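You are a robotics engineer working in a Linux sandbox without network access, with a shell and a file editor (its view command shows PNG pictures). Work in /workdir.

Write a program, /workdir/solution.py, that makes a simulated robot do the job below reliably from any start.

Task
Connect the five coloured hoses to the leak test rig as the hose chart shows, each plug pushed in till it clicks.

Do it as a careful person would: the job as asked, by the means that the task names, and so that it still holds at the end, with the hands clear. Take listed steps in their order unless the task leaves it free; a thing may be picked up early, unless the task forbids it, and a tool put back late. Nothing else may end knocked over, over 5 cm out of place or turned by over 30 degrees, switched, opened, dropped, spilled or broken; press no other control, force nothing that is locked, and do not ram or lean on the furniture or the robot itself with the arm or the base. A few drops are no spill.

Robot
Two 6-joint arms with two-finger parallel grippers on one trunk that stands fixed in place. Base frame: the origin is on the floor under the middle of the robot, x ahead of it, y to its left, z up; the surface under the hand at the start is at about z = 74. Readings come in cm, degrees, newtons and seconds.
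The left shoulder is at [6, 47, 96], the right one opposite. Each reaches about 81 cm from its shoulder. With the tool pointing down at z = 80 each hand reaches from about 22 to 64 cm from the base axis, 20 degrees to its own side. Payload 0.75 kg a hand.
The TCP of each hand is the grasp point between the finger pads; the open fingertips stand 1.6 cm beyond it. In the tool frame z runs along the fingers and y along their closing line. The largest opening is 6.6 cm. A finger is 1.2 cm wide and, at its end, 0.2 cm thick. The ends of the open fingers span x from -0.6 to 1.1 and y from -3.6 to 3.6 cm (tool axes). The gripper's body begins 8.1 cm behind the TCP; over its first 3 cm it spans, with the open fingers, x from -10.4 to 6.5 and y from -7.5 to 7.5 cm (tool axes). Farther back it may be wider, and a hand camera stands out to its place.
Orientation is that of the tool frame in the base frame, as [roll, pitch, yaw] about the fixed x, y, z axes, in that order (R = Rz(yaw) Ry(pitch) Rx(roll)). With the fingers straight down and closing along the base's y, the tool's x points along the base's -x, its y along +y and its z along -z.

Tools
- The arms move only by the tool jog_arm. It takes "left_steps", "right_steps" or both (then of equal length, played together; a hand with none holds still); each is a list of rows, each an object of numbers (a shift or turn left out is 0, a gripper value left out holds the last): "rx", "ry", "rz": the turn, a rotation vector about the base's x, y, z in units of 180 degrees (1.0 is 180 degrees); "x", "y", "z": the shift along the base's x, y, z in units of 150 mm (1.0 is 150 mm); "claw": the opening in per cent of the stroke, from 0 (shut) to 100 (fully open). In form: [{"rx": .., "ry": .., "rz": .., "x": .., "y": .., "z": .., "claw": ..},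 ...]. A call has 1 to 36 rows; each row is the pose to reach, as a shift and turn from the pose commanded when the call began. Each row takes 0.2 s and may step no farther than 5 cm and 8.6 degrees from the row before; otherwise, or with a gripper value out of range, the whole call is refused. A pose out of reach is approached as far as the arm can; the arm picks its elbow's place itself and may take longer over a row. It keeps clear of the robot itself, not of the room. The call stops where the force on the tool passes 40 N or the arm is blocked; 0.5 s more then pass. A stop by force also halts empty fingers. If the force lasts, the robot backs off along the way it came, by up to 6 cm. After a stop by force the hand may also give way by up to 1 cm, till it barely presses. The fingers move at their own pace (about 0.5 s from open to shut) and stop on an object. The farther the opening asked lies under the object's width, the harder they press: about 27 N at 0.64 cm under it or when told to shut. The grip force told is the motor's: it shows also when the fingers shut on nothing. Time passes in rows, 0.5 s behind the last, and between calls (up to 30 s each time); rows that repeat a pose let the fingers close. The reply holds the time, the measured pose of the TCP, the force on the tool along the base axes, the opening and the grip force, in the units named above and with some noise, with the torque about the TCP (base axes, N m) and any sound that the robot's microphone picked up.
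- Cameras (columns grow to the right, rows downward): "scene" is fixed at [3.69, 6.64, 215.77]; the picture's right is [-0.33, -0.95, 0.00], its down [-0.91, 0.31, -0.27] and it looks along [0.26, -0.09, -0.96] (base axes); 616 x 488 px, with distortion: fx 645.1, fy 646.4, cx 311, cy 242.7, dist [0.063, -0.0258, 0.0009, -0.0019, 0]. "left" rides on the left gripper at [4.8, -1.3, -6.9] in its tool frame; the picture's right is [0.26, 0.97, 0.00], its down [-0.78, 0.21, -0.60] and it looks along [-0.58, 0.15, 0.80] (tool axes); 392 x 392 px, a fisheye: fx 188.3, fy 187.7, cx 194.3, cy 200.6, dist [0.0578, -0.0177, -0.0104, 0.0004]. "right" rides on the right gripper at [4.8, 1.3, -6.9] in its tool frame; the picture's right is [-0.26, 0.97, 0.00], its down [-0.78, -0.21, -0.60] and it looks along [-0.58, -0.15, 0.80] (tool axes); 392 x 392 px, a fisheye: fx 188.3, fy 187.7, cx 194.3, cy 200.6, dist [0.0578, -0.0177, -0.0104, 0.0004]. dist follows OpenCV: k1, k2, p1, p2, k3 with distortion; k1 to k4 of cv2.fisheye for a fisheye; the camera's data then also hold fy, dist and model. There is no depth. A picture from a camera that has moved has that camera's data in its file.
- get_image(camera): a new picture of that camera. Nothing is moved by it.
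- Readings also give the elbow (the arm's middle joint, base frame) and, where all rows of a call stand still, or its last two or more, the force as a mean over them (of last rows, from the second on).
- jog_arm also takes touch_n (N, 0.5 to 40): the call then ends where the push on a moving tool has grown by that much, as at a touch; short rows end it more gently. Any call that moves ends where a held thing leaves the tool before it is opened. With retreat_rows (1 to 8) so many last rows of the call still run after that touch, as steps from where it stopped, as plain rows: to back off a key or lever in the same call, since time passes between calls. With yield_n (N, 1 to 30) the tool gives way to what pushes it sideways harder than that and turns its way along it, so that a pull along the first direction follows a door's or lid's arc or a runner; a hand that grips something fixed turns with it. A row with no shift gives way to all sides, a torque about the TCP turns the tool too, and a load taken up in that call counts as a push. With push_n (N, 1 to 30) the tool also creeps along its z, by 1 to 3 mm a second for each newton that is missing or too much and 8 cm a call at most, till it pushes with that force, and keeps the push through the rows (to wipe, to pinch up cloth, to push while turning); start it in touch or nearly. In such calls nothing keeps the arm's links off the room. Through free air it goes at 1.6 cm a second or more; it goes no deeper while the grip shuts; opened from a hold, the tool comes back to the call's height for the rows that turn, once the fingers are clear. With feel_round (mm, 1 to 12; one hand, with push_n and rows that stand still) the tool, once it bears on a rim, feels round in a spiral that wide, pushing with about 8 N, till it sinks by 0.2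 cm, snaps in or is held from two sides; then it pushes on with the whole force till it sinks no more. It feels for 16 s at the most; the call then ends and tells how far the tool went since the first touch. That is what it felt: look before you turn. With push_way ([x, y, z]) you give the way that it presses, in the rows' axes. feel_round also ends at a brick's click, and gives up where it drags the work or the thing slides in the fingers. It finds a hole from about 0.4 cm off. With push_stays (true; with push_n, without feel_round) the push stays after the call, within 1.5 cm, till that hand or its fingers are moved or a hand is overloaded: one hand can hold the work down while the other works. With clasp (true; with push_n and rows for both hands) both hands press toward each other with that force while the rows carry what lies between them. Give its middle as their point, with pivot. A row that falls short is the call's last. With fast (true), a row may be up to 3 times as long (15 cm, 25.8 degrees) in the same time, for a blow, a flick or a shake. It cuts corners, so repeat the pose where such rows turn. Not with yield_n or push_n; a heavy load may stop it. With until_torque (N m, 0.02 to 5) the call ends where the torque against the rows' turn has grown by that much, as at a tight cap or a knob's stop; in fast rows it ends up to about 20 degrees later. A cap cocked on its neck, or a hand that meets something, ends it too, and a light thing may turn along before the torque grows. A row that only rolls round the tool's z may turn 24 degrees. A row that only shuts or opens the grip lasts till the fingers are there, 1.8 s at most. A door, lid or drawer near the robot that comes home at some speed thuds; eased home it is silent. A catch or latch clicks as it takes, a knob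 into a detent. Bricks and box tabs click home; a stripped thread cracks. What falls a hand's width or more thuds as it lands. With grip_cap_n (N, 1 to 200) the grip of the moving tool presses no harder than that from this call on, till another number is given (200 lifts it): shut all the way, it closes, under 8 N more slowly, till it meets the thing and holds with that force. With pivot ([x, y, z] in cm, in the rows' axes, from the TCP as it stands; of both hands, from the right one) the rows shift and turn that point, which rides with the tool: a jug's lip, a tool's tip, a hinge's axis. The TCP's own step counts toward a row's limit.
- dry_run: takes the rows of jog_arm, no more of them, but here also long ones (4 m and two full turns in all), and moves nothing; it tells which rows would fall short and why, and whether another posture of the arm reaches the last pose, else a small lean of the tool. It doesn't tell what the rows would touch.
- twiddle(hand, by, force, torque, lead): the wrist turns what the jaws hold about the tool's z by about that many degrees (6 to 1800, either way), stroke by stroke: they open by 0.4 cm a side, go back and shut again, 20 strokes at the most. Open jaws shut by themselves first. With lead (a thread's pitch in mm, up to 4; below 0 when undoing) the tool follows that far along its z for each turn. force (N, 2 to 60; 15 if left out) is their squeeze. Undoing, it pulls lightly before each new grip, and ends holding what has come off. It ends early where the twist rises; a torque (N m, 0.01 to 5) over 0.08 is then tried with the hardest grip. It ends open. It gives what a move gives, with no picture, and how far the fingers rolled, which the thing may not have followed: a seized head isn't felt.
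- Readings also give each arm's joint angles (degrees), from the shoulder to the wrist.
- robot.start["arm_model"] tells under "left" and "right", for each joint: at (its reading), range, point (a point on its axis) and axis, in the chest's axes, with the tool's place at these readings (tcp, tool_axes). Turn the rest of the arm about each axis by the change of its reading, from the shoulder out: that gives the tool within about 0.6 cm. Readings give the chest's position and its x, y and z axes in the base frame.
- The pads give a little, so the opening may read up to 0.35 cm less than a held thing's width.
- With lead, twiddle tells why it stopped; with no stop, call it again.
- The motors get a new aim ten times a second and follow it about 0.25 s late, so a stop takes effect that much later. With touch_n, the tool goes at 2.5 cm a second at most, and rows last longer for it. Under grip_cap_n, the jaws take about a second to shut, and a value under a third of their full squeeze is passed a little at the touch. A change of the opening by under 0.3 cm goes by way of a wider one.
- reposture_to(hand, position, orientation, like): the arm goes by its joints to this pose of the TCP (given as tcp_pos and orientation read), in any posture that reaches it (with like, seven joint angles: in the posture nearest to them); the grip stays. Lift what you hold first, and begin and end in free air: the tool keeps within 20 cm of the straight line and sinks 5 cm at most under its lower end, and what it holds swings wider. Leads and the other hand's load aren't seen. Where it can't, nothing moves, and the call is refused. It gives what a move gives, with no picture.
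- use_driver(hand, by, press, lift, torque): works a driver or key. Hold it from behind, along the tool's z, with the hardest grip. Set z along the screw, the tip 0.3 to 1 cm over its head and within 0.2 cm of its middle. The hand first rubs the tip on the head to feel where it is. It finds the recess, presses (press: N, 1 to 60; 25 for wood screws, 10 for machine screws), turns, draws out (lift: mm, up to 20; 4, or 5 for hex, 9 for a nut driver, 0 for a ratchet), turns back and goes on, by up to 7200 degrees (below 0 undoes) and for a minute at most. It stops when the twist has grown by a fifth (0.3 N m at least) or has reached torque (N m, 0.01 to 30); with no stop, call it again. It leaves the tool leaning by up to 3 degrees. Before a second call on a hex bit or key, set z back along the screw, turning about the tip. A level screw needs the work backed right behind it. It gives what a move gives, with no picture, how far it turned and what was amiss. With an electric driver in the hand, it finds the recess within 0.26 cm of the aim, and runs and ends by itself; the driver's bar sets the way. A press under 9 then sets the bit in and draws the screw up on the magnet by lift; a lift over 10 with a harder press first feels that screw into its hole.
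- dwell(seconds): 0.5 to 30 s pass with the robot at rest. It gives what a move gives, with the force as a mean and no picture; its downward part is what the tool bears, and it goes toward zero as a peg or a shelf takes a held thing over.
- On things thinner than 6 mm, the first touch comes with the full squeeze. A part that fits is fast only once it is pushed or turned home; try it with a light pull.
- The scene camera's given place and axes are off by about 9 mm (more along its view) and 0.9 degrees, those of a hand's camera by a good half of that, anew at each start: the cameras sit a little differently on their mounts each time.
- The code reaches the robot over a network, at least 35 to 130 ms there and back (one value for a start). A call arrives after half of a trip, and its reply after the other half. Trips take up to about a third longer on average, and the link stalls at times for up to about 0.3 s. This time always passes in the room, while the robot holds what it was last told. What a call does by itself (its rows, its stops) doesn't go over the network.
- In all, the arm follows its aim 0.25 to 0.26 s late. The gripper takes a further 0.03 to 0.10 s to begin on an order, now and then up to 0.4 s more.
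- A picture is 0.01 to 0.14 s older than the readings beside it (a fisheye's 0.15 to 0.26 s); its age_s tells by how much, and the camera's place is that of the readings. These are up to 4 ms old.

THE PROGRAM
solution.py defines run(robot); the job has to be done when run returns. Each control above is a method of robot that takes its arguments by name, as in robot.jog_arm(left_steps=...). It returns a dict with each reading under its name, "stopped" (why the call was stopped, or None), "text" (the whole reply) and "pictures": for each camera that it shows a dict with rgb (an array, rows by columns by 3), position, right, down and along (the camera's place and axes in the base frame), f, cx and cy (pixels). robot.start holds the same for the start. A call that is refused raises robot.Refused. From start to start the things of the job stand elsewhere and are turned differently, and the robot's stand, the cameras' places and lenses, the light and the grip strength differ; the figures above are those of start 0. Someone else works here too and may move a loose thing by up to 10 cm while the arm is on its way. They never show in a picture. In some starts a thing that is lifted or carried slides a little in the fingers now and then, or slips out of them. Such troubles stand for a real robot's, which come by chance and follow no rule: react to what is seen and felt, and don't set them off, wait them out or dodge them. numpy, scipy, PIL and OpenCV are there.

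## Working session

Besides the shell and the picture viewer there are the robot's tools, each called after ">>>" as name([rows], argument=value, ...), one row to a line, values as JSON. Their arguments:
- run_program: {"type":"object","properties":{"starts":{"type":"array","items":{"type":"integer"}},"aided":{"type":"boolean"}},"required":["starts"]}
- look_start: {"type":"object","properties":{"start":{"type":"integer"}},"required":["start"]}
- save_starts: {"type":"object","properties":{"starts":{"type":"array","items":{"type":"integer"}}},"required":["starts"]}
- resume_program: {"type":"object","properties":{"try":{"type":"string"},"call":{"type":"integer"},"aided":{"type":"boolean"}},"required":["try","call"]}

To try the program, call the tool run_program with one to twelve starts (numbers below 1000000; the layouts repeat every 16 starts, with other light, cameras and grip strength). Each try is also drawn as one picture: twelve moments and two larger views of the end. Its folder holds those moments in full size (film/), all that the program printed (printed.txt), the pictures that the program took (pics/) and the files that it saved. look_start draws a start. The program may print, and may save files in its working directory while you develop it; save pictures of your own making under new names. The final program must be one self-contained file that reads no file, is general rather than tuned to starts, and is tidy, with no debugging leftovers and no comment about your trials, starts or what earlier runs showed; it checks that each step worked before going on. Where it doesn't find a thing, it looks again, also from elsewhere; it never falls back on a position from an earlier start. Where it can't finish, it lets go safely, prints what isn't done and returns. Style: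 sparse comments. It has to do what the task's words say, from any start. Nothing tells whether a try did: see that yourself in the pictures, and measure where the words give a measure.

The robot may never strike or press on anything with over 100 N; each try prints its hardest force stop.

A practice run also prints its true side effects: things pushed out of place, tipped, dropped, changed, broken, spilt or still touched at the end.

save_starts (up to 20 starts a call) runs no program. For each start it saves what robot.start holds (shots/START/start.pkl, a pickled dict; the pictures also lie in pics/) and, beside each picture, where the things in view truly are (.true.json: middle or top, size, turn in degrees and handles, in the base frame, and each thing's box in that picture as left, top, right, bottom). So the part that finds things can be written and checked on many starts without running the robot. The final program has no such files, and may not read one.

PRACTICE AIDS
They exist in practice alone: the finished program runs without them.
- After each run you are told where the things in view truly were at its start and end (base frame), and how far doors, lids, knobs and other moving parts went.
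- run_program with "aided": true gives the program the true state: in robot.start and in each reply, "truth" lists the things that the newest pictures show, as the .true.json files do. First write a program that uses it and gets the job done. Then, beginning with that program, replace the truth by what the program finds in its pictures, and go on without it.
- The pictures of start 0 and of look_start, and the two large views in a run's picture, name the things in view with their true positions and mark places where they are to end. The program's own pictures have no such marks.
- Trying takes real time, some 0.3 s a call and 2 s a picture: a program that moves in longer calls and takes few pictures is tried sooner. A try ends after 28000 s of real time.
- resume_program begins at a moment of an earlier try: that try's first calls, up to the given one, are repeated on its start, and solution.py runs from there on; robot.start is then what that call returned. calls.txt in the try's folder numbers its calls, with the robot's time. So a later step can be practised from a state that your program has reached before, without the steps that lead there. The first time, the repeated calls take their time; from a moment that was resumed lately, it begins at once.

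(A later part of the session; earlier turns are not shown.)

>>> run_program(starts=[0,1,2,3,4,5,6,8,11,12,13,14], aided=true)

```text
start 0: the program ran to its end; ended at 575 s after 442 calls; force stops 0; side effects: none; picture: runs/013_start0/film.png
truly, at the start (base frame, cm): black hose middle [28.4, 10.9, 74.4]; black hose plug middle [40.6, 7.2, 74.8], turned -120.0 degrees; black hose plug middle [37.8, 2.0, 74.8], turned -122.0 degrees; blue hose middle [34.2, 23.3, 74.3]; blue hose plug middle [44.6, 30.7, 74.8], turned -67.0 degrees; blue hose plug middle [46.8, 25.8, 74.8], turned -67.0 degrees; yellow hose middle [35.8, -15.9, 74.3]; yellow hose plug middle [48.7, -15.8, 74.8], turned -102.0 degrees; yellow hose plug middle [47.5, -21.1, 74.8], turned -102.0 degrees; red hose middle [38.3, -37.7, 74.3]; red hose plug middle [50.7, -34.5, 74.8], turned -88.0 degrees; red hose plug middle [50.9, -39.9, 74.8], turned -88.0 degrees; green hose middle [35.1, 3.6, 74.3]; green hose plug middle [47.9, 3.6, 74.8], turned -103.0 degrees; green hose plug middle [46.7, -1.6, 74.8], turned -104.0 degrees
truly, at the end (base frame, cm): black hose middle [44.7, 18.9, 77.5]; black hose plug middle [54.6, 28.4, 79.0], turned -89.0 degrees; black hose plug middle [54.7, 9.5, 79.0], turned 90.0 degrees; blue hose middle [43.2, 13.0, 76.3]; blue hose plug middle [54.7, 19.0, 79.0], turned -89.0 degrees; blue hose plug middle [54.6, 4.0, 79.0], turned -90.0 degrees; yellow hose middle [42.5, -5.6, 76.5]; yellow hose plug middle [54.7, -1.5, 79.0], turned -90.0 degrees; yellow hose plug middle [54.6, -9.5, 79.0], turned -89.0 degrees; red hose middle [43.3, -24.5, 76.7]; red hose plug middle [54.7, -15.0, 79.0], turned -89.0 degrees; red hose plug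 middle [54.7, -29.5, 79.0], turned -89.0 degrees; green hose middle [43.2, -28.5, 76.6]; green hose plug middle [54.6, -20.5, 79.0], turned -90.0 degrees; green hose plug middle [54.7, -38.7, 79.0], turned -90.0 degrees; hose chart middle [79.1, -0.4, 87.5], turned -88.0 degrees
All five hoses are connected.
real 1184 cpu 106

start 1: the program ran to its end; ended at 534 s after 386 calls; force stops 0; side effects: none; picture: runs/013_start1/film.png
truly, at the start (base frame, cm): black hose middle [34.4, -0.3, 74.4]; black hose plug middle [44.2, 8.1, 74.8], turned -60.0 degrees; black hose plug middle [46.6, 3.4, 74.8], turned -65.0 degrees; blue hose middle [35.4, 26.6, 74.3]; blue hose plug middle [47.7, 22.8, 74.8], turned -119.0 degrees; blue hose plug middle [45.0, 18.1, 74.8], turned -119.0 degrees; yellow hose middle [33.5, -24.7, 74.3]; yellow hose plug middle [45.8, -21.1, 74.8], turned -86.0 degrees; yellow hose plug middle [46.2, -26.5, 74.8], turned -86.0 degrees; red hose middle [29.8, -37.8, 74.3]; red hose plug middle [42.6, -38.2, 74.8], turned -104.0 degrees; red hose plug middle [41.3, -43.4, 74.8], turned -104.0 degrees; green hose middle [39.4, 0.8, 74.4]; green hose plug middle [51.5, -3.5, 74.8], turned -122.0 degrees; green hose plug middle [48.6, -8.1, 74.8], turned -119.0 degrees
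truly, at the end (base frame, cm): black hose middle [43.6, 12.2, 76.6]; black hose plug middle [54.7, 23.5, 79.0], turned -90.0 degrees; black hose plug middle [54.7, 4.5, 79.0], turned -89.0 degrees; blue hose middle [43.3, 8.2, 76.3]; blue hose plug middle [54.7, 14.0, 79.0], turned -90.0 degrees; blue hose plug middle [54.7, -1.0, 79.0], turned -90.0 degrees; yellow hose middle [42.7, -9.8, 76.2]; yellow hose plug middle [54.7, -6.5, 79.0], turned -90.0 degrees; yellow hose plug middle [54.7, -14.5, 79.0], turned -90.0 degrees; red hose middle [42.8, -27.4, 76.5]; red hose plug middle [54.7, -20.0, 79.0], turned -89.0 degrees; red hose plug middle [54.7, -34.5, 79.0], turned -90.0 degrees; green hose middle [43.1, -34.2, 76.7]; green hose plug middle [54.7, -25.5, 79.0], turned -90.0 degrees; hose chart middle [79.3, -7.1, 87.5], turned -93.0 degrees
All five hoses are connected.
real 1090 cpu 94

start 2: the program ran to its end; ended at 1368 s after 1045 calls; force stops 0; side effects: none; picture: runs/013_start2/film.png
truly, at the start (base frame, cm): black hose middle [37.4, 13.4, 74.5]; black hose plug middle [47.8, 19.1, 74.8], turned -83.0 degrees; black hose plug middle [51.3, 13.0, 74.8], turned -84.0 degrees; blue hose middle [28.0, 23.9, 74.3]; blue hose plug middle [37.4, 32.6, 74.8], turned -60.0 degrees; blue hose plug middle [40.1, 27.9, 74.8], turned -60.0 degrees; yellow hose middle [37.9, -14.6, 74.3]; yellow hose plug middle [48.5, -7.3, 74.8], turned -68.0 degrees; yellow hose plug middle [50.5, -12.3, 74.8], turned -68.0 degrees; red hose middle [31.5, -24.5, 74.3]; red hose plug middle [44.2, -22.5, 74.8], turned -93.0 degrees; red hose plug middle [43.9, -27.9, 74.8], turned -93.0 degrees; green hose middle [39.6, 9.7, 74.3];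 green hose plug middle [50.9, 3.8, 74.8], turned -128.0 degrees; green hose plug middle [47.5, -0.4, 74.8], turned -130.0 degrees
truly, at the end (base frame, cm): black hose middle [43.5, 27.8, 76.6]; black hose plug middle [54.7, 38.5, 79.0], turned -90.0 degrees; black hose plug middle [54.7, 19.5, 79.0], turned -90.0 degrees; blue hose middle [44.5, 25.0, 76.2]; blue hose plug middle [54.7, 29.0, 79.0], turned -90.0 degrees; blue hose plug middle [54.7, 14.0, 79.0], turned -89.0 degrees; yellow hose middle [42.5, 4.5, 76.5]; yellow hose plug middle [54.7, 8.5, 79.0], turned -90.0 degrees; yellow hose plug middle [54.6, 0.5, 79.0], turned -90.0 degrees; red hose middle [42.8, -12.3, 76.6]; red hose plug middle [54.6, -5.0, 79.0], turned -90.0 degrees; red hose plug middle [54.7, -19.5, 79.0], turned -90.0 degrees; green hose middle [43.2, -19.9, 76.5]; green hose plug middle [54.7, -10.5, 79.0], turned -90.0 degrees; green hose plug middle [54.7, -28.7, 79.0], turned -90.0 degrees; hose chart middle [77.9, 6.4, 87.5], turned -91.0 degrees
the black plug was not gripped well
the yellow plug is not where it seemed to be
no hand can take the yellow plug where it lies
the yellow plug is not where it seemed to be
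a yellow plug was not found
the yellow plug is not where it seemed to be
the yellow plug is not where it seemed to be
no hand can take the yellow plug where it lies
the yellow plug is not where it seemed to be
the yellow plug is not where it seemed to be
the yellow plug is not where it seemed to be
a yellow plug was not found
the yellow plug is not where it seemed to be
the yellow plug is not where it seemed to be
the yellow plug is not where it seemed to be
the yellow plug is not where it seemed to be
a yellow plug was not found
the yellow plug is not where it seemed to be
the yellow plug is not where it seemed to be
Not connected: INLET
real 2394 cpu 278

start 3: the program ran to its end; ended at 601 s after 461 calls; force stops 2, the hardest at 40 N; side effects: none; picture: runs/013_start3/film.png
truly, at the start (base frame, cm): black hose middle [39.6, 8.4, 74.5]; black hose plug middle [49.8, 16.6, 74.8], turned -64.0 degrees; black hose plug middle [51.5, 11.6, 74.8], turned -66.0 degrees; blue hose middle [38.1, 22.9, 74.3]; blue hose plug middle [47.8, 31.2, 74.8], turned -62.0 degrees; blue hose plug middle [50.4, 26.4, 74.8], turned -62.0 degrees; yellow hose middle [36.4, -13.3, 74.3]; yellow hose plug middle [49.2, -13.5, 74.8], turned -103.0 degrees; yellow hose plug middle [47.9, -18.8, 74.8], turned -103.0 degrees; red hose middle [37.5, -33.1, 74.3]; red hose plug middle [49.6, -28.9, 74.8], turned -83.0 degrees; red hose plug middle [50.3, -34.2, 74.8], turned -83.0 degrees; green hose middle [36.6, -0.1, 74.4]; green hose plug middle [49.6, 1.5, 74.8], turned -90.0 degrees; green hose plug middle [48.4, -3.4, 74.8], turned -94.0 degrees
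truly, at the end (base frame, cm): black hose middle [43.4, 22.9, 76.5]; black hose plug middle [54.7, 33.5, 79.0], turned -90.0 degrees; black hose plug middle [54.6, 14.5, 79.0], turned -89.0 degrees; blue hose middle [43.4, 15.3, 75.9]; blue hose plug middle [54.7, 24.0, 79.0], turned -90.0 degrees; blue hose plug middle [54.7, 9.0, 79.0], turned -90.0 degrees; yellow hose middle [42.5, -0.3, 76.6]; yellow hose plug middle [54.6, 3.5, 79.0], turned -89.0 degrees; yellow hose plug middle [54.7, -4.5, 79.0], turned -90.0 degrees; red hose middle [43.2, -19.0, 76.7]; red hose plug middle [54.7, -10.0, 79.0], turned -89.0 degrees; red hose plug middle [54.7, -24.5, 79.0], turned -90.0 degrees; green hose middle [43.3, -23.2, 76.6]; green hose plug middle [54.7, -15.5, 79.0], turned -90.0 degrees; green hose plug middle [54.7, -33.7, 79.0], turned -90.0 degrees; hose chart middle [79.1, -2.3, 87.5], turned -94.0 degrees
All five hoses are connected.
real 1184 cpu 111

start 4: the program ran to its end; ended at 1445 s after 1033 calls; force stops 0; side effects: none; picture: runs/013_start4/film.png
truly, at the start (base frame, cm): black hose middle [31.4, 20.4, 74.3]; black hose plug middle [43.3, 15.8, 74.8], turned -123.0 degrees; black hose plug middle [40.4, 11.3, 74.8], turned -123.0 degrees; blue hose middle [38.5, 37.2, 74.3]; blue hose plug middle [51.0, 40.0, 74.8], turned -90.0 degrees; blue hose plug middle [51.0, 34.6, 74.8], turned -90.0 degrees; yellow hose middle [39.2, -16.7, 74.3]; yellow hose plug middle [51.3, -12.5, 74.8], turned -83.0 degrees; yellow hose plug middle [52.0, -17.8, 74.8], turned -83.0 degrees; red hose middle [28.8, -29.8, 74.3]; red hose plug middle [38.6, -21.6, 74.8], turned -62.0 degrees; red hose plug middle [41.1, -26.4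, 74.8], turned -62.0 degrees; green hose middle [35.0, 2.2, 74.3]; green hose plug middle [47.8, 3.1, 74.8], turned -98.0 degrees; green hose plug middle [47.0, -2.2, 74.8], turned -98.0 degrees
truly, at the end (base frame, cm): black hose middle [43.7, 28.2, 76.1]; black hose plug middle [54.7, 38.5, 79.0], turned -91.0 degrees; black hose plug middle [54.7, 19.5, 79.0], turned -90.0 degrees; blue hose middle [43.7, 23.8, 76.5]; blue hose plug middle [54.7, 29.0, 79.0], turned -90.0 degrees; blue hose plug middle [54.7, 14.0, 79.0], turned -90.0 degrees; yellow hose middle [42.5, 4.5, 76.7]; yellow hose plug middle [54.7, 8.5, 79.0], turned -90.0 degrees; yellow hose plug middle [54.7, 0.5, 79.0], turned -90.0 degrees; red hose middle [43.3, -14.3, 76.7]; red hose plug middle [54.7, -5.0, 79.0], turned -89.0 degrees; red hose plug middle [54.7, -19.5, 79.0], turned -90.0 degrees; green hose middle [43.2, -18.5, 76.6]; green hose plug middle [54.6, -10.5, 79.0], turned -90.0 degrees; green hose plug middle [54.6, -28.7, 79.0], turned -90.0 degrees; hose chart middle [78.7, 4.7, 87.5], turned -92.0 degrees
the yellow plug is no longer there
the red plug was not gripped well
the red plug was not gripped well
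the yellow plug is not where it seemed to be
no hand can take the yellow plug where it lies
the yellow plug is not where it seemed to be
the yellow plug is not where it seemed to be
no hand can take the yellow plug where it lies
the yellow plug is not where it seemed to be
a yellow plug was not found
no hand can take the yellow plug where it lies
the yellow plug is not where it seemed to be
the yellow plug is not where it seemed to be
a yellow plug was not found
the yellow plug is not where it seemed to be
the yellow plug is not where it seemed to be
no hand can take the yellow plug where it lies
the yellow plug is not where it seemed to be
a yellow plug was not found
the yellow plug is not where it seemed to be
Not connected: INLET
real 2359 cpu 276

start 5: the program ran to its end; ended at 602 s after 469 calls; force stops 0; side effects: none; picture: runs/013_start5/film.png
truly, at the start (base frame, cm): black hose middle [37.3, 22.6, 74.3]; black hose plug middle [49.8, 20.0, 74.8], turned -114.0 degrees; black hose plug middle [47.6, 15.1, 74.8], turned -114.0 degrees; blue hose middle [27.6, 25.7, 74.4]; blue hose plug middle [39.8, 28.8, 74.8], turned -91.0 degrees; blue hose plug middle [40.5, 22.9, 74.8], turned -88.0 degrees; yellow hose middle [28.4, -15.1, 74.3]; yellow hose plug middle [40.0, -9.8, 74.8], turned -78.0 degrees; yellow hose plug middle [41.2, -15.1, 74.8], turned -78.0 degrees; red hose middle [34.4, -30.7, 74.3]; red hose plug middle [46.6, -27.1, 74.8], turned -86.0 degrees; red hose plug middle [47.0, -32.5, 74.8], turned -86.0 degrees; green hose middle [34.6, 7.8, 74.3]; green hose plug middle [47.4, 8.2, 74.8], turned -100.0 degrees; green hose plug middle [46.4, 2.9, 74.8], turned -100.0 degrees
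truly, at the end (base frame, cm): black hose middle [43.4, 23.1, 76.6]; black hose plug middle [54.7, 33.4, 79.0], turned -89.0 degrees; black hose plug middle [54.7, 14.5, 79.0], turned -90.0 degrees; blue hose middle [43.7, 19.6, 76.8]; blue hose plug middle [54.7, 24.0, 79.0], turned -90.0 degrees; blue hose plug middle [54.7, 9.0, 79.0], turned -90.0 degrees; yellow hose middle [42.5, -0.2, 76.7]; yellow hose plug middle [54.7, 3.5, 79.0], turned -89.0 degrees; yellow hose plug middle [54.7, -4.5, 79.0], turned -90.0 degrees; red hose middle [42.8, -17.3, 76.5]; red hose plug middle [54.7, -10.0, 79.0], turned -90.0 degrees; red hose plug middle [54.6, -24.5, 79.0], turned -90.0 degrees; green hose middle [43.2, -24.5, 76.6]; green hose plug middle [54.7, -15.5, 79.0], turned -90.0 degrees; green hose plug middle [54.7, -33.7, 79.0], turned -90.0 degrees; hose chart middle [78.7, -6.2, 87.5], turned -89.0 degrees
the yellow plug is no longer there
All five hoses are connected.
real 1188 cpu 114

start 6: the program ran to its end; ended at 622 s after 475 calls; force stops 1, the hardest at 40 N; side effects: none; picture: runs/013_start6/film.png
truly, at the start (base frame, cm): black hose middle [28.6, 2.1, 74.3]; black hose plug middle [37.9, 10.9, 74.8], turned -63.0 degrees; black hose plug middle [40.3, 6.7, 74.8], turned -57.0 degrees; blue hose middle [31.4, 22.5, 74.3]; blue hose plug middle [42.2, 29.5, 74.8], turned -69.0 degrees; blue hose plug middle [44.1, 24.5, 74.8], turned -69.0 degrees; yellow hose middle [33.3, -18.3, 74.4]; yellow hose plug middle [45.4, -14.4, 74.8], turned -91.0 degrees; yellow hose plug middle [46.1, -19.8, 74.8], turned -84.0 degrees; red hose middle [30.8, -21.2, 74.6]; red hose plug middle [42.7, -25.5, 74.8], turned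 -118.0 degrees; red hose plug middle [40.3, -29.9, 74.8], turned -121.0 degrees; green hose middle [37.5, 4.9, 74.4]; green hose plug middle [49.1, 10.2, 74.8], turned -77.0 degrees; green hose plug middle [50.2, 5.0, 74.8], turned -77.0 degrees
truly, at the end (base frame, cm): black hose middle [43.7, 21.7, 76.6]; black hose plug middle [54.7, 33.4, 79.0], turned -88.0 degrees; black hose plug middle [54.6, 14.5, 79.0], turned -89.0 degrees; blue hose middle [43.0, 17.5, 76.5]; blue hose plug middle [54.7, 24.0, 79.0], turned -90.0 degrees; blue hose plug middle [54.7, 9.0, 79.0], turned -90.0 degrees; yellow hose middle [44.3, -5.3, 76.5]; yellow hose plug middle [54.7, 3.5, 79.0], turned -89.0 degrees; yellow hose plug middle [54.7, -4.5, 79.0], turned -90.0 degrees; red hose middle [44.0, -13.3, 76.8]; red hose plug middle [54.7, -10.0, 79.0], turned -91.0 degrees; red hose plug middle [54.7, -24.5, 79.0], turned -90.0 degrees; green hose middle [43.1, -24.5, 76.5]; green hose plug middle [54.7, -15.5, 79.0], turned -89.0 degrees; green hose plug middle [54.7, -33.7, 79.0], turned -89.0 degrees; hose chart middle [80.0, 5.4, 87.5], turned -89.0 degrees
the yellow plug was not gripped well
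All five hoses are connected.
real 1295 cpu 121

start 8: the program ran to its end; ended at 1404 s after 1096 calls; force stops 3, the hardest at 40 N; side effects: none; picture: runs/013_start8/film.png
truly, at the start (base frame, cm): black hose middle [35.8, 15.2, 74.3]; black hose plug middle [47.9, 19.4, 74.8], turned -83.0 degrees; black hose plug middle [48.6, 14.0, 74.8], turned -83.0 degrees; blue hose middle [31.9, 36.0, 74.3]; blue hose plug middle [43.7, 41.1, 74.8], turned -79.0 degrees; blue hose plug middle [44.7, 35.8, 74.8], turned -79.0 degrees; yellow hose middle [32.4, -10.0, 74.4]; yellow hose plug middle [45.3, -9.3, 74.8], turned -94.0 degrees; yellow hose plug middle [44.3, -14.4, 74.8], turned -99.0 degrees; red hose middle [38.4, -27.5, 74.3]; red hose plug middle [51.0, -25.2, 74.8], turned -92.0 degrees; red hose plug middle [50.8, -30.6, 74.8], turned -92.0 degrees; green hose middle [33.7, -6.0, 74.5]; green hose plug middle [43.7, 2.1, 74.8], turned -66.0 degrees; green hose plug middle [46.0, -2.7, 74.8], turned -64.0 degrees
truly, at the end (base frame, cm): black hose middle [43.2, 28.8, 76.5]; black hose plug middle [54.6, 38.5, 79.0], turned -89.0 degrees; black hose plug middle [54.7, 19.5, 79.0], turned -90.0 degrees; blue hose middle [43.0, 22.2, 76.3]; blue hose plug middle [54.7, 29.0, 78.9], turned -89.0 degrees; blue hose plug middle [54.7, 14.0, 79.0], turned -90.0 degrees; yellow hose middle [44.5, -0.5, 78.3]; yellow hose plug middle [54.7, 8.5, 79.0], turned -89.0 degrees; yellow hose plug middle [54.7, 0.5, 79.0], turned -90.0 degrees; red hose middle [45.1, -10.5, 76.8]; red hose plug middle [54.5, -5.0, 79.0], turned -90.0 degrees; red hose plug middle [54.7, -19.5, 79.0], turned -90.0 degrees; green hose middle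 [47.7, -13.1, 78.8]; green hose plug middle [54.1, -10.5, 79.0], turned 90.0 degrees; green hose plug middle [54.6, -28.7, 79.0], turned 89.0 degrees; hose chart middle [78.8, 0.8, 87.5], turned -93.0 degrees
the yellow plug is not where it seemed to be
the yellow hose was not gripped well
the yellow plug is not where it seemed to be
a yellow plug was not found
the yellow hose was not gripped well
the yellow plug is not where it seemed to be
the yellow plug is not where it seemed to be
the right arm stopped: stopped in row 7 (right hand): the force on the tool passed its limit at 40 N (the readings are from after the stop); the commanded pose is now the measured one
the yellow plug is not where it seemed to be
a yellow plug was not found
the right arm stopped: stopped in row 7 (right hand): the force on the tool passed its limit at 40 N (the readings are from after the stop); the commanded pose is now the measured one
the yellow plug is not where it seemed to be
the yellow plug is not where it seemed to be
the yellow plug was not gripped well
the yellow plug was not gripped well
the right arm stopped: stopped in row 7 (right hand): the force on the tool passed its limit at 40 N (the readings are from after the stop); the commanded pose is now the measured one
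the right arm stopped: stopped in row 5 (right hand): the held thing left the tool; the commanded pose is now the measured one
Not connected: INLET, REFERENCE
real 2614 cpu 265

start 11: the program ran to its end; ended at 522 s after 398 calls; force stops 0; side effects: none; picture: runs/013_start11/film.png
truly, at the start (base frame, cm): black hose middle [38.1, 8.2, 74.3]; black hose plug middle [51.7, 8.5, 74.8], turned -93.0 degrees; black hose plug middle [49.0, 3.9, 74.8], turned -97.0 degrees; blue hose middle [38.5, 15.9, 74.3]; blue hose plug middle [50.9, 19.3, 74.8], turned -87.0 degrees; blue hose plug middle [51.2, 13.9, 74.8], turned -87.0 degrees; yellow hose middle [34.9, -20.8, 74.3]; yellow hose plug middle [46.8, -16.1, 74.8], turned -81.0 degrees; yellow hose plug middle [47.6, -21.4, 74.8], turned -81.0 degrees; red hose middle [38.2, -35.8, 74.3]; red hose plug middle [51.0, -34.5, 74.8], turned -96.0 degrees; red hose plug middle [50.4, -39.9, 74.8], turned -96.0 degrees; green hose middle [37.6, -1.2, 74.3]; green hose plug middle [50.3, -2.1, 74.8], turned -103.0 degrees; green hose plug middle [48.9, -7.3, 74.8], turned -107.0 degrees
truly, at the end (base frame, cm): black hose middle [43.4, 18.3, 76.6]; black hose plug middle [54.7, 28.5, 79.0], turned -90.0 degrees; black hose plug middle [54.7, 9.5, 79.0], turned -90.0 degrees; blue hose middle [44.3, 15.3, 76.3]; blue hose plug middle [54.7, 19.0, 79.0], turned -90.0 degrees; blue hose plug middle [54.7, 4.0, 79.0], turned -90.0 degrees; yellow hose middle [42.5, -5.3, 76.6]; yellow hose plug middle [54.7, -1.5, 79.0], turned -90.0 degrees; yellow hose plug middle [54.7, -9.5, 79.0], turned -90.0 degrees; red hose middle [42.8, -22.3, 76.5]; red hose plug middle [54.7, -15.0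, 79.0], turned -90.0 degrees; red hose plug middle [54.7, -29.5, 79.0], turned -89.0 degrees; green hose middle [43.1, -29.6, 76.6]; green hose plug middle [54.6, -20.5, 79.0], turned -90.0 degrees; green hose plug middle [54.7, -38.7, 79.0], turned -90.0 degrees; hose chart middle [79.2, -2.9, 87.5], turned -93.0 degrees
All five hoses are connected.
real 1007 cpu 98

start 12: the program ran to its end; ended at 601 s after 471 calls; force stops 1, the hardest at 40 N; side effects: none; picture: runs/013_start12/film.png
truly, at the start (base frame, cm): black hose middle [32.7, 3.8, 74.4]; black hose plug middle [40.6, 14.1, 74.8], turned -51.0 degrees; black hose plug middle [43.8, 9.8, 74.8], turned -50.0 degrees; blue hose middle [38.9, 23.8, 74.3]; blue hose plug middle [50.7, 28.7, 74.8], turned -80.0 degrees; blue hose plug middle [51.7, 23.4, 74.8], turned -80.0 degrees; yellow hose middle [33.9, -8.8, 74.3]; yellow hose plug middle [46.7, -7.6, 74.8], turned -97.0 degrees; yellow hose plug middle [46.0, -13.0, 74.8], turned -97.0 degrees; red hose middle [35.7, -29.5, 74.3]; red hose plug middle [46.6, -22.9, 74.8], turned -71.0 degrees; red hose plug middle [48.4, -28.0, 74.8], turned -71.0 degrees; green hose middle [38.7, 8.9, 74.3]; green hose plug middle [51.0, 12.5, 74.8], turned -86.0 degrees; green hose plug middle [51.4, 7.1, 74.8], turned -86.0 degrees
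truly, at the end (base frame, cm): black hose middle [43.4, 22.8, 76.8]; black hose plug middle [54.7, 33.5, 79.0], turned -89.0 degrees; black hose plug middle [54.7, 14.5, 79.0], turned -90.0 degrees; blue hose middle [43.5, 19.2, 76.4]; blue hose plug middle [54.7, 24.0, 79.0], turned -90.0 degrees; blue hose plug middle [54.7, 9.0, 79.0], turned -90.0 degrees; yellow hose middle [43.2, -1.3, 75.8]; yellow hose plug middle [54.7, 3.5, 79.0], turned -89.0 degrees; yellow hose plug middle [54.7, -4.5, 79.0], turned -90.0 degrees; red hose middle [42.8, -17.4, 76.4]; red hose plug middle [54.7, -10.0, 79.0], turned -89.0 degrees; red hose plug middle [54.7, -24.5, 79.0], turned -89.0 degrees; green hose middle [43.1, -24.9, 76.8]; green hose plug middle [54.7, -15.5, 79.0], turned -88.0 degrees; green hose plug middle [54.7, -33.7, 79.0], turned -91.0 degrees; hose chart middle [79.1, 6.3, 87.5], turned -86.0 degrees
the red plug is no longer there
All five hoses are connected.
real 1226 cpu 120

start 13: the program ran to its end; ended at 721 s after 538 calls; force stops 1, the hardest at 40 N; side effects: none; picture: runs/013_start13/film.png
truly, at the start (base frame, cm): black hose middle [37.4, 17.0, 74.4]; black hose plug middle [49.0, 11.5, 74.8], turned -127.0 degrees; black hose plug middle [45.6, 7.3, 74.8], turned -129.0 degrees; blue hose middle [39.4, 23.6, 74.4]; blue hose plug middle [52.3, 25.5, 74.8], turned -94.0 degrees; blue hose plug middle [51.5, 20.1, 74.8], turned -94.0 degrees; yellow hose middle [26.9, -18.2, 74.5]; yellow hose plug middle [38.6, -13.6, 74.8], turned -85.0 degrees; yellow hose plug middle [39.8, -19.0, 74.9], turned -85.0 degrees; red hose middle [36.2, -24.7, 74.4]; red hose plug middle [48.5, -28.4, 74.8], turned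 -122.0 degrees; red hose plug middle [45.8, -33.1, 74.8], turned -118.0 degrees; green hose middle [33.5, -16.8, 74.4]; green hose plug middle [42.4, -7.6, 74.8], turned -56.0 degrees; green hose plug middle [45.3, -12.1, 74.8], turned -57.0 degrees
truly, at the end (base frame, cm): black hose middle [43.2, 19.3, 76.7]; black hose plug middle [54.6, 28.5, 79.0], turned -91.0 degrees; black hose plug middle [54.6, 9.5, 79.0], turned -90.0 degrees; blue hose middle [42.8, 11.5, 76.6]; blue hose plug middle [54.7, 19.0, 79.0], turned -90.0 degrees; blue hose plug middle [54.7, 4.0, 79.0], turned -91.0 degrees; yellow hose middle [42.5, -5.3, 76.6]; yellow hose plug middle [54.7, -1.5, 79.0], turned -90.0 degrees; yellow hose plug middle [54.7, -9.5, 79.0], turned -89.0 degrees; red hose middle [42.8, -22.4, 76.5]; red hose plug middle [54.7, -15.0, 79.0], turned -89.0 degrees; red hose plug middle [54.7, -29.5, 79.0], turned -90.0 degrees; green hose middle [43.4, -29.5, 76.3]; green hose plug middle [54.7, -20.5, 79.0], turned -90.0 degrees; green hose plug middle [54.7, -38.7, 79.0], turned -89.0 degrees; hose chart middle [80.6, -8.0, 87.5], turned -90.0 degrees
the yellow plug was not gripped well
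the green plug is no longer there
All five hoses are connected.
real 1346 cpu 137

start 14: the program ran to its end; ended at 704 s after 543 calls; force stops 1, the hardest at 40 N; side effects: none; picture: runs/013_start14/film.png
truly, at the start (base frame, cm): black hose middle [28.1, 5.3, 74.4]; black hose plug middle [40.7, 6.3, 74.8], turned -98.0 degrees; black hose plug middle [40.2, 0.9, 74.8], turned -97.0 degrees; blue hose middle [32.3, 29.3, 74.3]; blue hose plug middle [44.7, 32.6, 74.8], turned -87.0 degrees; blue hose plug middle [44.9, 27.2, 74.8], turned -87.0 degrees; yellow hose middle [30.7, -7.0, 74.3]; yellow hose plug middle [43.5, -6.5, 74.8], turned -100.0 degrees; yellow hose plug middle [42.6, -11.8, 74.8], turned -100.0 degrees; red hose middle [31.7, -35.6, 74.3]; red hose plug middle [42.8, -29.3, 74.8], turned -72.0 degrees; red hose plug middle [44.4, -34.4, 74.8], turned -72.0 degrees; green hose middle [39.7, 1.6, 74.3]; green hose plug middle [52.2, 4.1, 74.8], turned -91.0 degrees; green hose plug middle [52.1, -1.3, 74.8], turned -91.0 degrees
truly, at the end (base frame, cm): black hose middle [43.3, 23.6, 76.6]; black hose plug middle [54.7, 33.5, 79.0], turned -90.0 degrees; black hose plug middle [54.7, 14.5, 79.0], turned -90.0 degrees; blue hose middle [42.9, 16.5, 76.3]; blue hose plug middle [54.7, 24.0, 79.0], turned -90.0 degrees; blue hose plug middle [54.7, 9.0, 79.0], turned -90.0 degrees; yellow hose middle [48.4, 6.2, 77.8]; yellow hose plug middle [54.6, 3.5, 79.0], turned -91.0 degrees; yellow hose plug middle [54.7, -4.5, 79.0], turned -89.0 degrees; red hose middle [43.4, -19.5, 76.7]; red hose plug middle [54.7, -10.0, 79.0], turned -89.0 degrees; red hose plug middle [54.7, -24.5, 79.0], turned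 -89.0 degrees; green hose middle [43.2, -23.7, 76.5]; green hose plug middle [54.7, -15.5, 79.0], turned -89.0 degrees; green hose plug middle [54.7, -33.7, 79.0], turned -90.0 degrees; hose chart middle [78.5, 5.3, 87.5], turned -90.0 degrees
the green plug was not gripped well
the yellow plug is not where it seemed to be
All five hoses are connected.
real 1358 cpu 133
```

```bash
cd /workdir
cp -r src src_v3; python acts.py 13 0 1 2 3 4 5 6 8 11 12 13 14
```

```text
start 0
15 blu (-10,31,h24) L[t30 h24 r0 a-0.3] draw ins3@29 x OK 
58 blu (-13,33,h59) L[t30 h59 r0 a-0.3] ins1@70 OK 
89 bla (-16,12,h-30) L[t25 h-29 r0 a-0.3] BURD put@109 
118 bla (-16,16,h-9) L[t30 h-8 r0 a0.3] draw ins0@133 x OK 
161 bla (-20,11,h-91) L[t30 h-106 r0 a-0.3] ins2@175 OK 
195 yel (-8,-11,h-12) R[t30 h-12 r0 a-0.3] ins4@208 OK 
228 yel (-9,-16,h-39) R[t30 h-38 r0 a-0.3] ins5@240 OK 
259 red (-6,-30,h3) R[t30 h2 r-12 a-0.3] ins6@271 OK 
290 red (-6,-35,h-42) R[t30 h-42 r0 a-0.3] ins8@302 OK 
321 gre (-10,3,h-17) R[t30 h-1 r0 a-0.3] draw ins9@340 x x OK 
379 gre (-18,-7,h61) R[t30 h75 r0 a-0.3] ins7@391 OK g-.06 g-.06 g-.13 g.02 g-.01 g-.06 g-.08 g-.05 g-.12 g-.08 
start 1
15 blu (-12,28,h-29) L[t30 h-44 r-12 a-0.3] ins3@28 OK 
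48 blu (-8,33,h47) L[t30 h47 r0 a-0.3] ins1@60 OK 
79 bla (-13,18,h28) L[t30 h28 r0 a-0.3] ins0@96 OK 
115 bla (-8,11,h-9) L[t30 h-9 r0 a-0.3] ins2@133 OK 
153 yel (-11,-11,h5) R[t30 h-10 r0 a-0.3] ins4@166 OK 
186 yel (-11,-17,h-45) R[t30 h-44 r0 a-0.3] ins5@198 OK 
218 red (-14,-28,h-14) R[t30 h-29 r0 a-0.3] ins6@230 OK 
249 red (-16,-34,h-62) R[t30 h-62 r0 a-0.3] ins8@261 OK 
281 gre search (-9,2,h-40) R[t25 h-39 r0 a-0.3] draw ins9@303 OK 
322 gre (-15,-4,h60) R[t25 h74 r0 a-0.3] ins7@336 OK g-.10 g-.08 g-.11 g-.11 g-.11 g-.11 g-.14 g-.07 g-.13 g-.12 
start 2
15 blu (-17,23,h31) L[t30 h30 r0 a-0.3] ins3@27 OK 
46 blu (-19,28,h67) L[t30 h66 r0 a-0.3] ins1@58 OK 
77 bla (-9,14,h7) L[t30 h6 r0 a-0.3] ins0@91 OK 
112 bla (-4,7,h-39) L[t35 h-8 r0 a-1.0] ins2@131 x put@145 
154 bla (-10,18,h11) L[t35 h11 r0 a-0.3] !not gripped well 
172 bla (-7,18,h11) L[t35 h26 r0 a-0.3] ins2@186 OK 
206 yel (-8,-12,h24) L[t40 h-6 r-12 a-0.3] ins4@219 x put@235 
245 yel (-12,4,h38) L[t25 h38 r0 a-0.3] ins4@259 OK 
278 yel (-7,-16,h-33) R[t35 h-32 r0 a-0.3] ins5@291 OK 
311 red (-13,-28,h-3) R[t30 h-2 r0 a-0.3] ins6@324 OK 
344 red (-13,-33,h-56) R[t30 h-56 r0 a-0.3] ins8@356 OK 
375 gre (-10,-6,h-40) R[t30 h-24 r12 a-0.3] draw ins9@391 OK 
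411 gre (-14,-12,h45) R[t30 h30 r0 a-0.3] ins7@431 OK g-.10 g-.15 g-.12 g-.08 g-.07 g- g- g-.01 g-.08 g-.10 g-.07 
488 yel search g- ! it seemed to be 
512 yel search g- (0,-10,h2) !ug where it lies 
543 yel search g- ! it seemed to be 
561 yel search g- 
618 yel search g- ! it seemed to be 
642 yel search g- ! it seemed to be 
660 yel search g- (0,-8,h6) !ug where it lies 
691 yel search g- ! it seemed to be 
715 yel search g- ! it seemed to be 
754 yel search g- ! it seemed to be 
788 yel search g- 
845 yel search g- ! it seemed to be 
863 yel search g- ! it seemed to be 
887 yel search g- ! it seemed to be 
911 yel search g- ! it seemed to be 
950 yel search g- 
1007 yel search g- ! it seemed to be 
1031 yel search g- ! it seemed to be 
start 3
15 blu (-7,26,h29) L[t30 h28 r0 a-0.3] ins3@27 OK 
46 blu (-9,31,h44) L[t30 h44 r0 a-0.3] ins1@58 STOP@70 x x OK 
100 bla (-7,17,h27) L[t30 h26 r0 a-0.3] ins0@114 OK 
134 bla (-3,12,h20) tug@137 
153 bla (-8,12,h-5) L[t35 h-4 r0 a-0.3] ins2@167 OK 
186 yel (-8,-14,h-13) R[t30 h-13 r0 a-0.3] ins4@199 OK 
219 yel (-9,-19,h-44) R[t30 h-44 r0 a-0.3] ins5@232 OK 
252 red (-7,-29,h8) R[t30 h8 r-12 a-0.3] ins6@264 x x STOP@297 x OK 
318 red search g- (-7,-34,h-42) R[t30 h-41 r0 a-0.3] ins8@333 OK 
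353 gre search (-10,-3,h-56) R[t30 h-40 r12 a-0.3] draw ins9@373 OK 
393 gre (-14,-4,h64) R[t30 h63 r0 a-0.3] ins7@412 OK g-.13 g-.14 g-.26 g-.03 g-.04 g-.09 g-.14 g-.09 g-.13 g-.11 
start 4
15 blu (-6,30,h1) L[t30 h15 r0 a-0.3] ins3@27 OK 
46 blu (-6,35,h45) L[t30 h44 r0 a-0.3] ins1@58 OK 
77 bla search (-14,11,h-30) L[t30 h-15 r0 a-0.3] draw ins0@98 OK 
117 bla search g- (-13,11,h-47) L[t30 h-31 r12 a0.3] ins2@140 OK 
160 yel (-6,-17,h7) R[t40 h6 r0 a-0.3] draw ins4@174 put@180 
190 yel (-15,-5,h11) L[t35 h11 r0 a-0.3] ! no longer there 
205 yel (-15,-5,h11) L[t30 h11 r0 a-0.3] ins4@220 OK 
240 yel (-9,-18,h-40) R[t30 h-39 r0 a-0.3] ins5@253 OK 
275 red (-18,-27,h28) R[t30 h27 r-12 a-0.3] !not gripped well 
295 red (-18,-27,h26) R[t30 h25 r-12 a-0.3] !not gripped well 
315 red (-18,-27,h27) R[t30 h27 r-12 a-0.3] ins6@328 OK 
348 red (-15,-32,h-57) R[t30 h-56 r0 a-0.3] ins8@360 OK 
379 gre (-10,-7,h-5) R[t30 h-4 r0 a-0.3] draw ins9@398 OK 
418 gre (-13,-9,h63) R[t30 h63 r0 a-0.3] ins7@433 OK g-.10 g-.09 g-.09 g-.11 g-.10 g- g- g-.07 g-.00 g-.10 g-.08 
490 yel search g- ! it seemed to be 
514 yel search g- (-0,-9,h3) !ug where it lies 
545 yel search g- ! it seemed to be 
563 yel search g- ! it seemed to be 
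587 yel search g- (1,-9,h7) !ug where it lies 
618 yel search g- ! it seemed to be 
657 yel search g- 
714 yel search g- (1,-9,h7) !ug where it lies 
745 yel search g- ! it seemed to be 
763 yel search g- ! it seemed to be 
787 yel search g- 
844 yel search g- ! it seemed to be 
862 yel search g- ! it seemed to be 
886 yel search g- (1,-9,h6) !ug where it lies 
917 yel search g- ! it seemed to be 
956 yel search g- 
1013 yel search g- ! it seemed to be 
start 5
15 blu (-16,23,h2) L[t30 h1 r0 a-0.3] ins3@32 OK 
51 blu (-22,33,h49) L[t30 h49 r0 a-0.3] ins1@63 OK 
82 bla (-6,20,h-22) L[t25 h-7 r0 a-0.3] ins0@102 OK 
122 bla (-5,14,h-18) L[t30 h-17 r0 a-0.3] ins2@136 OK 
157 yel (-17,-10,h11) L[t35 h-3 r-12 a-0.3] ! no longer there 
172 yel (-17,-10,h11) R[t35 h11 r0 a-0.3] ins4@185 OK 
206 yel (-15,-16,h-55) R[t30 h-55 r0 a-0.3] ins5@219 OK 
240 red (-10,-27,h4) R[t30 h-10 r0 a-0.3] ins6@252 OK 
271 red (-10,-33,h-46) R[t30 h-46 r0 a-0.3] ins8@283 OK 
302 gre (-11,3,h-11) R[t30 h-11 r12 a-0.3] draw ins9@321 OK 
342 gre (-16,-4,h73) R[t30 h72 r0 a-0.3] ins7@357 OK g-.10 g-.08 g-.13 g-.08 g-.12 g- g- g-.07 g-.07 g-.06 g-.07 
414 yel search g-.08 home(right, 5, -0.08) STOP@430 x g-.11 g-.09 g-.11 g-.10 g-.13 g-.09 g-.13 g-.12 g-.07 g-.10 
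start 6
15 blu (-13,25,h21) L[t30 h20 r0 a-0.3] ins3@27 x OK 
56 blu (-15,30,h57) L[t30 h56 r0 a-0.3] ins1@68 x OK 
98 bla (-19,11,h28) L[t30 h28 r0 a-0.3] draw ins0@116 OK 
135 bla (-18,6,h-64) L[t30 h-78 r0 a-0.3] ins2@149 OK 
168 yel (-12,-14,h-0) R[t35 h0 r0 a-0.3] !not gripped well 
189 yel (-12,-17,h-6) tug@193 
211 yel (-15,-16,h-9) R[t35 h6 r0 a-0.3] ins4@224 STOP@237 x x STOP@268 OK 
277 yel (-7,-21,h-29) R[t30 h-29 r0 a-0.3] ins5@290 OK 
310 red (-15,-21,h-80) R[t30 h-80 r0 a-0.3] ins6@322 OK 
340 red (-19,-21,h-83) R[t30 h-82 r0 a-0.3] ins8@352 OK 
372 gre (-8,4,h-38) R[t35 h-8 r12 a-0.3] draw ins9@390 OK 
410 gre (-19,-5,h70) R[t25 h70 r0 a0.3] ins7@425 OK g-.09 g-.08 g-.17 g-.05 g-.06 g-.03 g-.05 g-.08 g-.08 g-.05 
start 8
15 bla (-9,14,h8) L[t30 h8 r0 a-0.3] ins0@27 OK 
45 bla (-8,9,h-46) L[t30 h-61 r0 a-0.3] ins2@57 OK 
76 yel (-12,-14,h-4) L[t35 h-18 r-12 a-0.3] ins4@89 OK 
109 yel (-13,-20,h-34) R[t30 h-34 r0 a-0.3] ins5@122 OK 
143 red (-6,-30,h-1) R[t30 h-1 r0 a-0.3] ins6@156 OK 
176 red (-6,-36,h-44) R[t30 h-44 r0 a-0.3] ins8@188 OK 
207 blu (-12,31,h14) L[t30 h28 r0 a-0.3] draw ins3@222 OK 
241 blu (-12,29,h41) L[t30 h41 r0 a-0.3] ins1@255 OK 
274 gre (-11,-4,h-16) R[t30 h0 r0 a-0.3] draw ins9@290 OK 
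310 gre (-25,-0,h123) R[t30 h123 r0 a-0.3] ins7@325 OK g-.14 g-.08 g-.16 g-.09 g-.11 g- g- g- g- g-.07 g-.10 g-.09 
386 yel search g- ! it seemed to be 
410 yel search g- (-0,-10,h5) tug@435 !not gripped well 
451 yel search g- ! it seemed to be 
469 yel search g- 
528 red search g-.03 home(right, 6, -0.03) STOP@545 x 
555 yel search g- (-0,-10,h6) tug@580 !not gripped well 
597 yel search g- ! it seemed to be 
615 yel search g- ! it seemed to be 
639 yel search g- (-0,-10,h3) tug@664 STOP@673 
682 yel search g- ! it seemed to be 
700 yel search g- 
759 yel search g- (-0,-10,h0) tug@784 STOP@795 
804 yel search g- ! it seemed to be 
822 yel search g- ! it seemed to be 
846 yel search g- (-0,-10,h3) tug@871 
890 yel (-6,-9,h14) R[t30 h-1 r0 a-1.0] !not gripped well 
912 yel (-3,-13,h-16) R[t35 h-15 r24 a-1.0] !not gripped well 
934 yel search g- (-2,-13,h-18) tug@952 STOP@961 
970 yel (-3,-16,h-36) R[t40 h-21 r12 a-1.0] ins5@988 put@994 SLIP@998 
1007 yel (-6,-7,h-38) L[t40 h-22 r0 a-0.3] ins5@1030 x OK g-.14 g-.05 g-.14 g-.08 g-.07 g- g- g.05 g.31 g- g-.08 g-.10 
start 11
15 blu (-6,19,h4) L[t30 h3 r0 a-0.3] ins3@28 OK 
48 blu (-6,24,h18) L[t30 h18 r0 a-0.3] ins1@60 OK 
79 bla (-5,14,h-4) L[t30 h-4 r0 a-0.3] ins0@93 OK 
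113 bla (-7,8,h-38) L[t30 h-38 r0 a-0.3] ins2@132 OK 
152 yel (-10,-11,h9) R[t30 h9 r0 a-0.3] ins4@165 OK 
185 yel (-9,-17,h-40) R[t30 h-40 r0 a-0.3] ins5@197 OK 
216 red search (-6,-30,h-6) R[t30 h-20 r0 a-0.3] ins6@231 OK 
251 red (-7,-35,h-44) R[t30 h-43 r0 a-0.3] ins8@263 x OK 
292 gre (-8,-2,h-17) R[t35 h-17 r0 a-0.3] draw ins9@310 OK 
329 gre (-14,-4,h67) R[t30 h67 r0 a-0.3] ins7@346 OK g-.05 g-.10 g-.14 g-.07 g- g-.11 g-.06 g-.15 g-.05 g-.09 g-.11 
start 12
15 blu (-5,23,h11) L[t30 h10 r0 a-0.3] ins3@27 STOP@39 x OK 
60 blu (-6,29,h38) L[t30 h38 r0 a-0.3] ins1@72 OK 
91 yel (-10,-8,h-9) L[t30 h-23 r-12 a-0.3] ins4@104 OK 
124 yel (-11,-13,h-39) R[t30 h-38 r0 a-0.3] ins5@139 OK 
159 red (-10,-23,h20) R[t30 h5 r0 a-0.3] ins6@171 put@177 
186 red (-12,-11,h16) R[t35 h16 r0 a-0.3] ! no longer there 
199 red (-12,-11,h16) R[t30 h16 r0 a-0.3] ins6@211 OK 
230 red (-9,-28,h-33) R[t30 h-32 r0 a-0.3] ins8@242 OK 
261 bla (-16,14,h39) L[t30 h38 r0 a0.3] ins0@278 OK 
298 bla (-10,8,h-28) L[t30 h-28 r0 a-1.0] ins2@318 OK 
337 gre (-6,6,h2) R[t40 h17 r12 a-0.3] draw ins9@355 x x x OK 
406 gre (-17,-2,h79) R[t30 h79 r0 a-0.3] ins7@421 OK g-.09 g-.11 g-.12 g-.12 g-.04 g-.10 g-.11 g-.00 g-.10 g-.03 
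start 13
15 blu (-5,25,h-5) L[t30 h-4 r0 a-0.3] ins3@28 OK 
48 blu (-5,31,h13) L[t30 h12 r0 a-0.3] ins1@60 OK 
79 bla (-8,15,h-31) L[t30 h-31 r0 a-0.3] ins0@91 OK 
110 bla (-11,12,h-48) L[t30 h-48 r0 a-0.3] BURD put@130 
139 bla (-13,14,h-49) L[t25 h-48 r0 a-0.3] BURD put@159 
168 bla (-14,16,h-49) L[t25 h-49 r0 a-0.3] ins2@180 STOP@193 OK 
202 yel (-18,-9,h5) R[t30 h4 r0 a-0.3] !not gripped well 
222 yel (-18,-8,h6) R[t35 h5 r0 a-0.3] ins4@237 OK 
257 yel (-17,-16,h-49) R[t30 h-49 r0 a-1.0] ins5@271 put@274 
283 yel (-11,-13,h-35) R[t35 h-35 r0 a-0.3] ins5@297 OK 
316 red (-9,-23,h-31) R[t30 h-31 r0 a-0.3] ins6@328 OK 
347 red (-11,-28,h-28) R[t30 h-27 r0 a-0.3] ins8@359 OK 
378 gre (-11,-6,h37) R[t30 h51 r12 a-0.3] draw ins9@396 OK 
415 gre search g- (-15,-12,h51) R[t30 h50 r12 a-0.3] ! no longer there 
434 gre search g- (-15,-12,h50) tug@446 
462 gre (-16,-15,h54) R[t25 h69 r0 a-1.0] ins7@476 x OK g.06 g-.09 g-.24 g-.13 g- g-.14 g-.10 g-.04 g-.08 g-.10 g-.06 
start 14
15 yel (-13,-6,h-9) L[t30 h-24 r0 a-0.3] ins4@28 OK 
48 yel (-14,-12,h-48) R[t30 h-47 r0 a-0.3] ins5@61 OK 
81 blu (-12,27,h2) L[t30 h17 r0 a-0.3] ins3@93 OK 
112 blu (-12,33,h54) L[t30 h54 r0 a-0.3] ins1@124 x OK 
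153 red (-14,-29,h18) R[t30 h18 r-12 a-0.3] ins6@165 x OK 
194 red (-12,-35,h-55) R[t30 h-54 r0 a-0.3] ins8@206 OK 
225 bla (-16,6,h-9) L[t30 h-8 r0 a-0.3] draw ins0@243 x OK 
273 bla (-18,3,h-78) L[t30 h-78 r0 a-0.3] ins2@293 OK 
321 gre (-5,-1,h-1) R[t40 h0 r0 a-0.3] !not gripped well 
343 gre search (-3,-0,h1) tug@351 
368 gre search (-11,0,h-2) R[t35 h13 r0 a-0.3] draw ins9@388 OK 
407 gre (-16,-8,h67) R[t30 h82 r0 a-0.3] ins7@421 OK g-.08 g-.07 g-.19 g-.07 g-.07 g- g- g-.08 g-.03 g-.09 g-.01 
477 yel ! it seemed to be 
487 yel search g-.18 home(right, 5, -0.18) STOP@504 x g-.12 g-.09 g-.15 g-.09 g-.06 g-.02 g-.07 g-.10 g-.10 g-.09 
```

```bash
cd /workdir && python pushes.py 13 v 0 1 2 3 4 5 6 8 11 12 13 14
```

```text
start 0 bias [0.03 0.   0.07] first try 7/10
  36 l 3 0 [-0.2  0.1 -0.2] h0 p0 est [-0.4  0.2 -0.1] end [-0.  -0.4 -0.4] 2 m0.78 4.76 1.69
  140 l 0 0 [-0.2  0.1 -0.2] h1 p0 est [-0.4 -0.  -0.1] end [-0.   0.  -0.3] 2 m0.73 3.74 1.69
  347 r 9 0 [-0.  -0.1 -0.2] h-1 p0 est [-0.4  0.  -0.1] end [-0.  -0.2 -0.4] 2 m0.79 4.06 1.55
  357 r 9 1 [-0.3 -0.  -0.3] h0 p0 est [-0.5 -0.  -0.1] end [-0.  -0.  -0.4] 2 m0.83 4.10 1.53
start 1 bias [0.03 0.   0.07] first try 10/10
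start 2 bias [0.03 0.   0.07] first try 10/12
  138 l 2 0 [-0.6 -0.2 -0.3] h-7 p0 est [-0.3  0.1 -0.1] end [-0.  -0.5 -0.3] 3 m0.60 1.99 1.63
  226 l 4 0 [-0.3  0.1 -0.1] h-4 p-4 est [-0.4  0.1  0. ] end [-0.  -0.2 -0.3] 2 m0.69 1.65 1.51
start 3 bias [0.03 0.   0.07] first try 8/10
  65 l 1 0 [-0.4  0.  -0.1] h1 p0 est [-0.5  0.1  0. ] end [ 1.   0.  -0.3] 5 m0.73 3.86 1.68
  78 l 1 1 [-0.3 -0.1 -0.3] h1 p-1 est [-0.4 -0.  -0.1] end [-0.  -0.2 -0.3] 2 m0.70 3.74 1.48
  271 r 6 0 [-0.4 -0.1 -0.4] h0 p0 est [-0.5 -0.1 -0.2] end [-0.   0.2 -0.3] 2 m0.76 4.12 1.64
  281 r 6 1 [-0.2  0.  -0.2] h0 p0 est [-0.4  0.  -0.1] end [-0.   0.2 -0.3] 2 m0.76 4.04 1.64
  291 r 6 2 [-0.3 -0.1 -0.1] h1 p1 est [-0.4 -0.1  0. ] end [ 1.  -0.1 -0.3] 6 m0.76 4.09 1.64
start 4 bias [0.03 0.   0.07] first try 10/10
start 5 bias [0.03 0.   0.07] first try 10/10
start 6 bias [0.03 0.   0.07] first try 7/10
  34 l 3 0 [-0.1  0.  -0.3] h1 p0 est [-0.4 -0.1 -0.2] end [-0.  -0.3 -0.2] 2 m0.78 4.96 1.69
  75 l 1 0 [-0.3  0.  -0.2] h0 p-1 est [-0.4 -0.  -0.1] end [-0.  -0.2 -0.2] 2 m0.78 5.37 1.67
  231 r 4 0 [ 0.3 -0.9 -0.7] h-3 p-4 est [-0.4 -0.  -0.1] end [ 1.2 -0.8 -1. ] 6 m0.23 2.70 1.67
  245 r 4 1 [-0.7  0.1  0.1] h-3 p-2 est [-0.5 -0.1 -0. ] end [-0.   0.4  0.1] 2 m0.50 3.67 1.48
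start 8 bias [0.03 0.   0.07] first try 10/11
  1037 l 5 0 [-0.3  0.1 -0.1] h4 p-4 est [-0.3  0.  -0.1] end [-0.  -0.2 -0.2] 2 m0.64 3.13 1.47
start 11 bias [0.03 0.   0.07] first try 9/10
  270 r 8 0 [-0.3  0.1 -0.1] h0 p-1 est [-0.4  0.1  0. ] end [-0.   0.1 -0.3] 2 m0.76 3.99 1.7
start 12 bias [0.03 0.   0.07] first try 8/10
  34 l 3 0 [-0.1  0.  -0.2] h0 p0 est [-0.4  0.  -0.1] end [ 1.1  0.  -0.2] 5 m0.75 4.48 1.61
  362 r 9 0 [-0.3  0.  -0.3] h-2 p2 est [-0.3 -0.1 -0. ] end [-0.   0.2 -0.5] 2 m0.74 3.24 1.5
  372 r 9 1 [-0.3  0.  -0.3] h-2 p2 est [-0.4 -0.1 -0. ] end [-0.   0.2 -0.6] 2 m0.76 3.29 1.47
  382 r 9 2 [-0.4  0.  -0.4] h-2 p1 est [-0.5 -0.  -0.1] end [-0.   0.1 -0.4] 2 m0.76 3.15 1.47
start 13 bias [-0.97  0.    0.07] first try 9/10
  483 r 7 0 [-0.3 -0.3  0. ] h-1 p-1 est [-0.5 -0.3 -0. ] end [-0.   0.  -0.4] 2 m0.69 2.81 1.46
start 14 bias [0.03 0.   0.07] first try 7/10
  131 l 1 0 [-0.4  0.  -0.2] h1 p-1 est [-0.5  0.  -0.1] end [-0.  -0.1 -0.3] 2 m0.75 4.47 1.69
  172 r 6 0 [-0.5  0.1 -0.2] h1 p0 est [-0.6  0.1 -0.1] end [-0.   0.3 -0.2] 2 m0.79 4.98 1.63
  250 l 0 0 [-0.5  0.2 -0.1] h0 p0 est [-0.5  0.  -0.2] end [-0.   0.2 -0.2] 2 m0.75 3.81 1.66
1 121 [-0.4   0.   -0.1   0.   -1.   -0.42 -0.01 -0.07  4.  ] [0.15 0.15 0.15 0.   0.   0.07 0.08 0.08 0.  ]
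0 25 [-0.3   0.   -0.2   0.    0.   -0.42 -0.   -0.09  2.  ] [0.15 0.15 0.15 1.48 1.48 0.08 0.08 0.07 0.  ]
```

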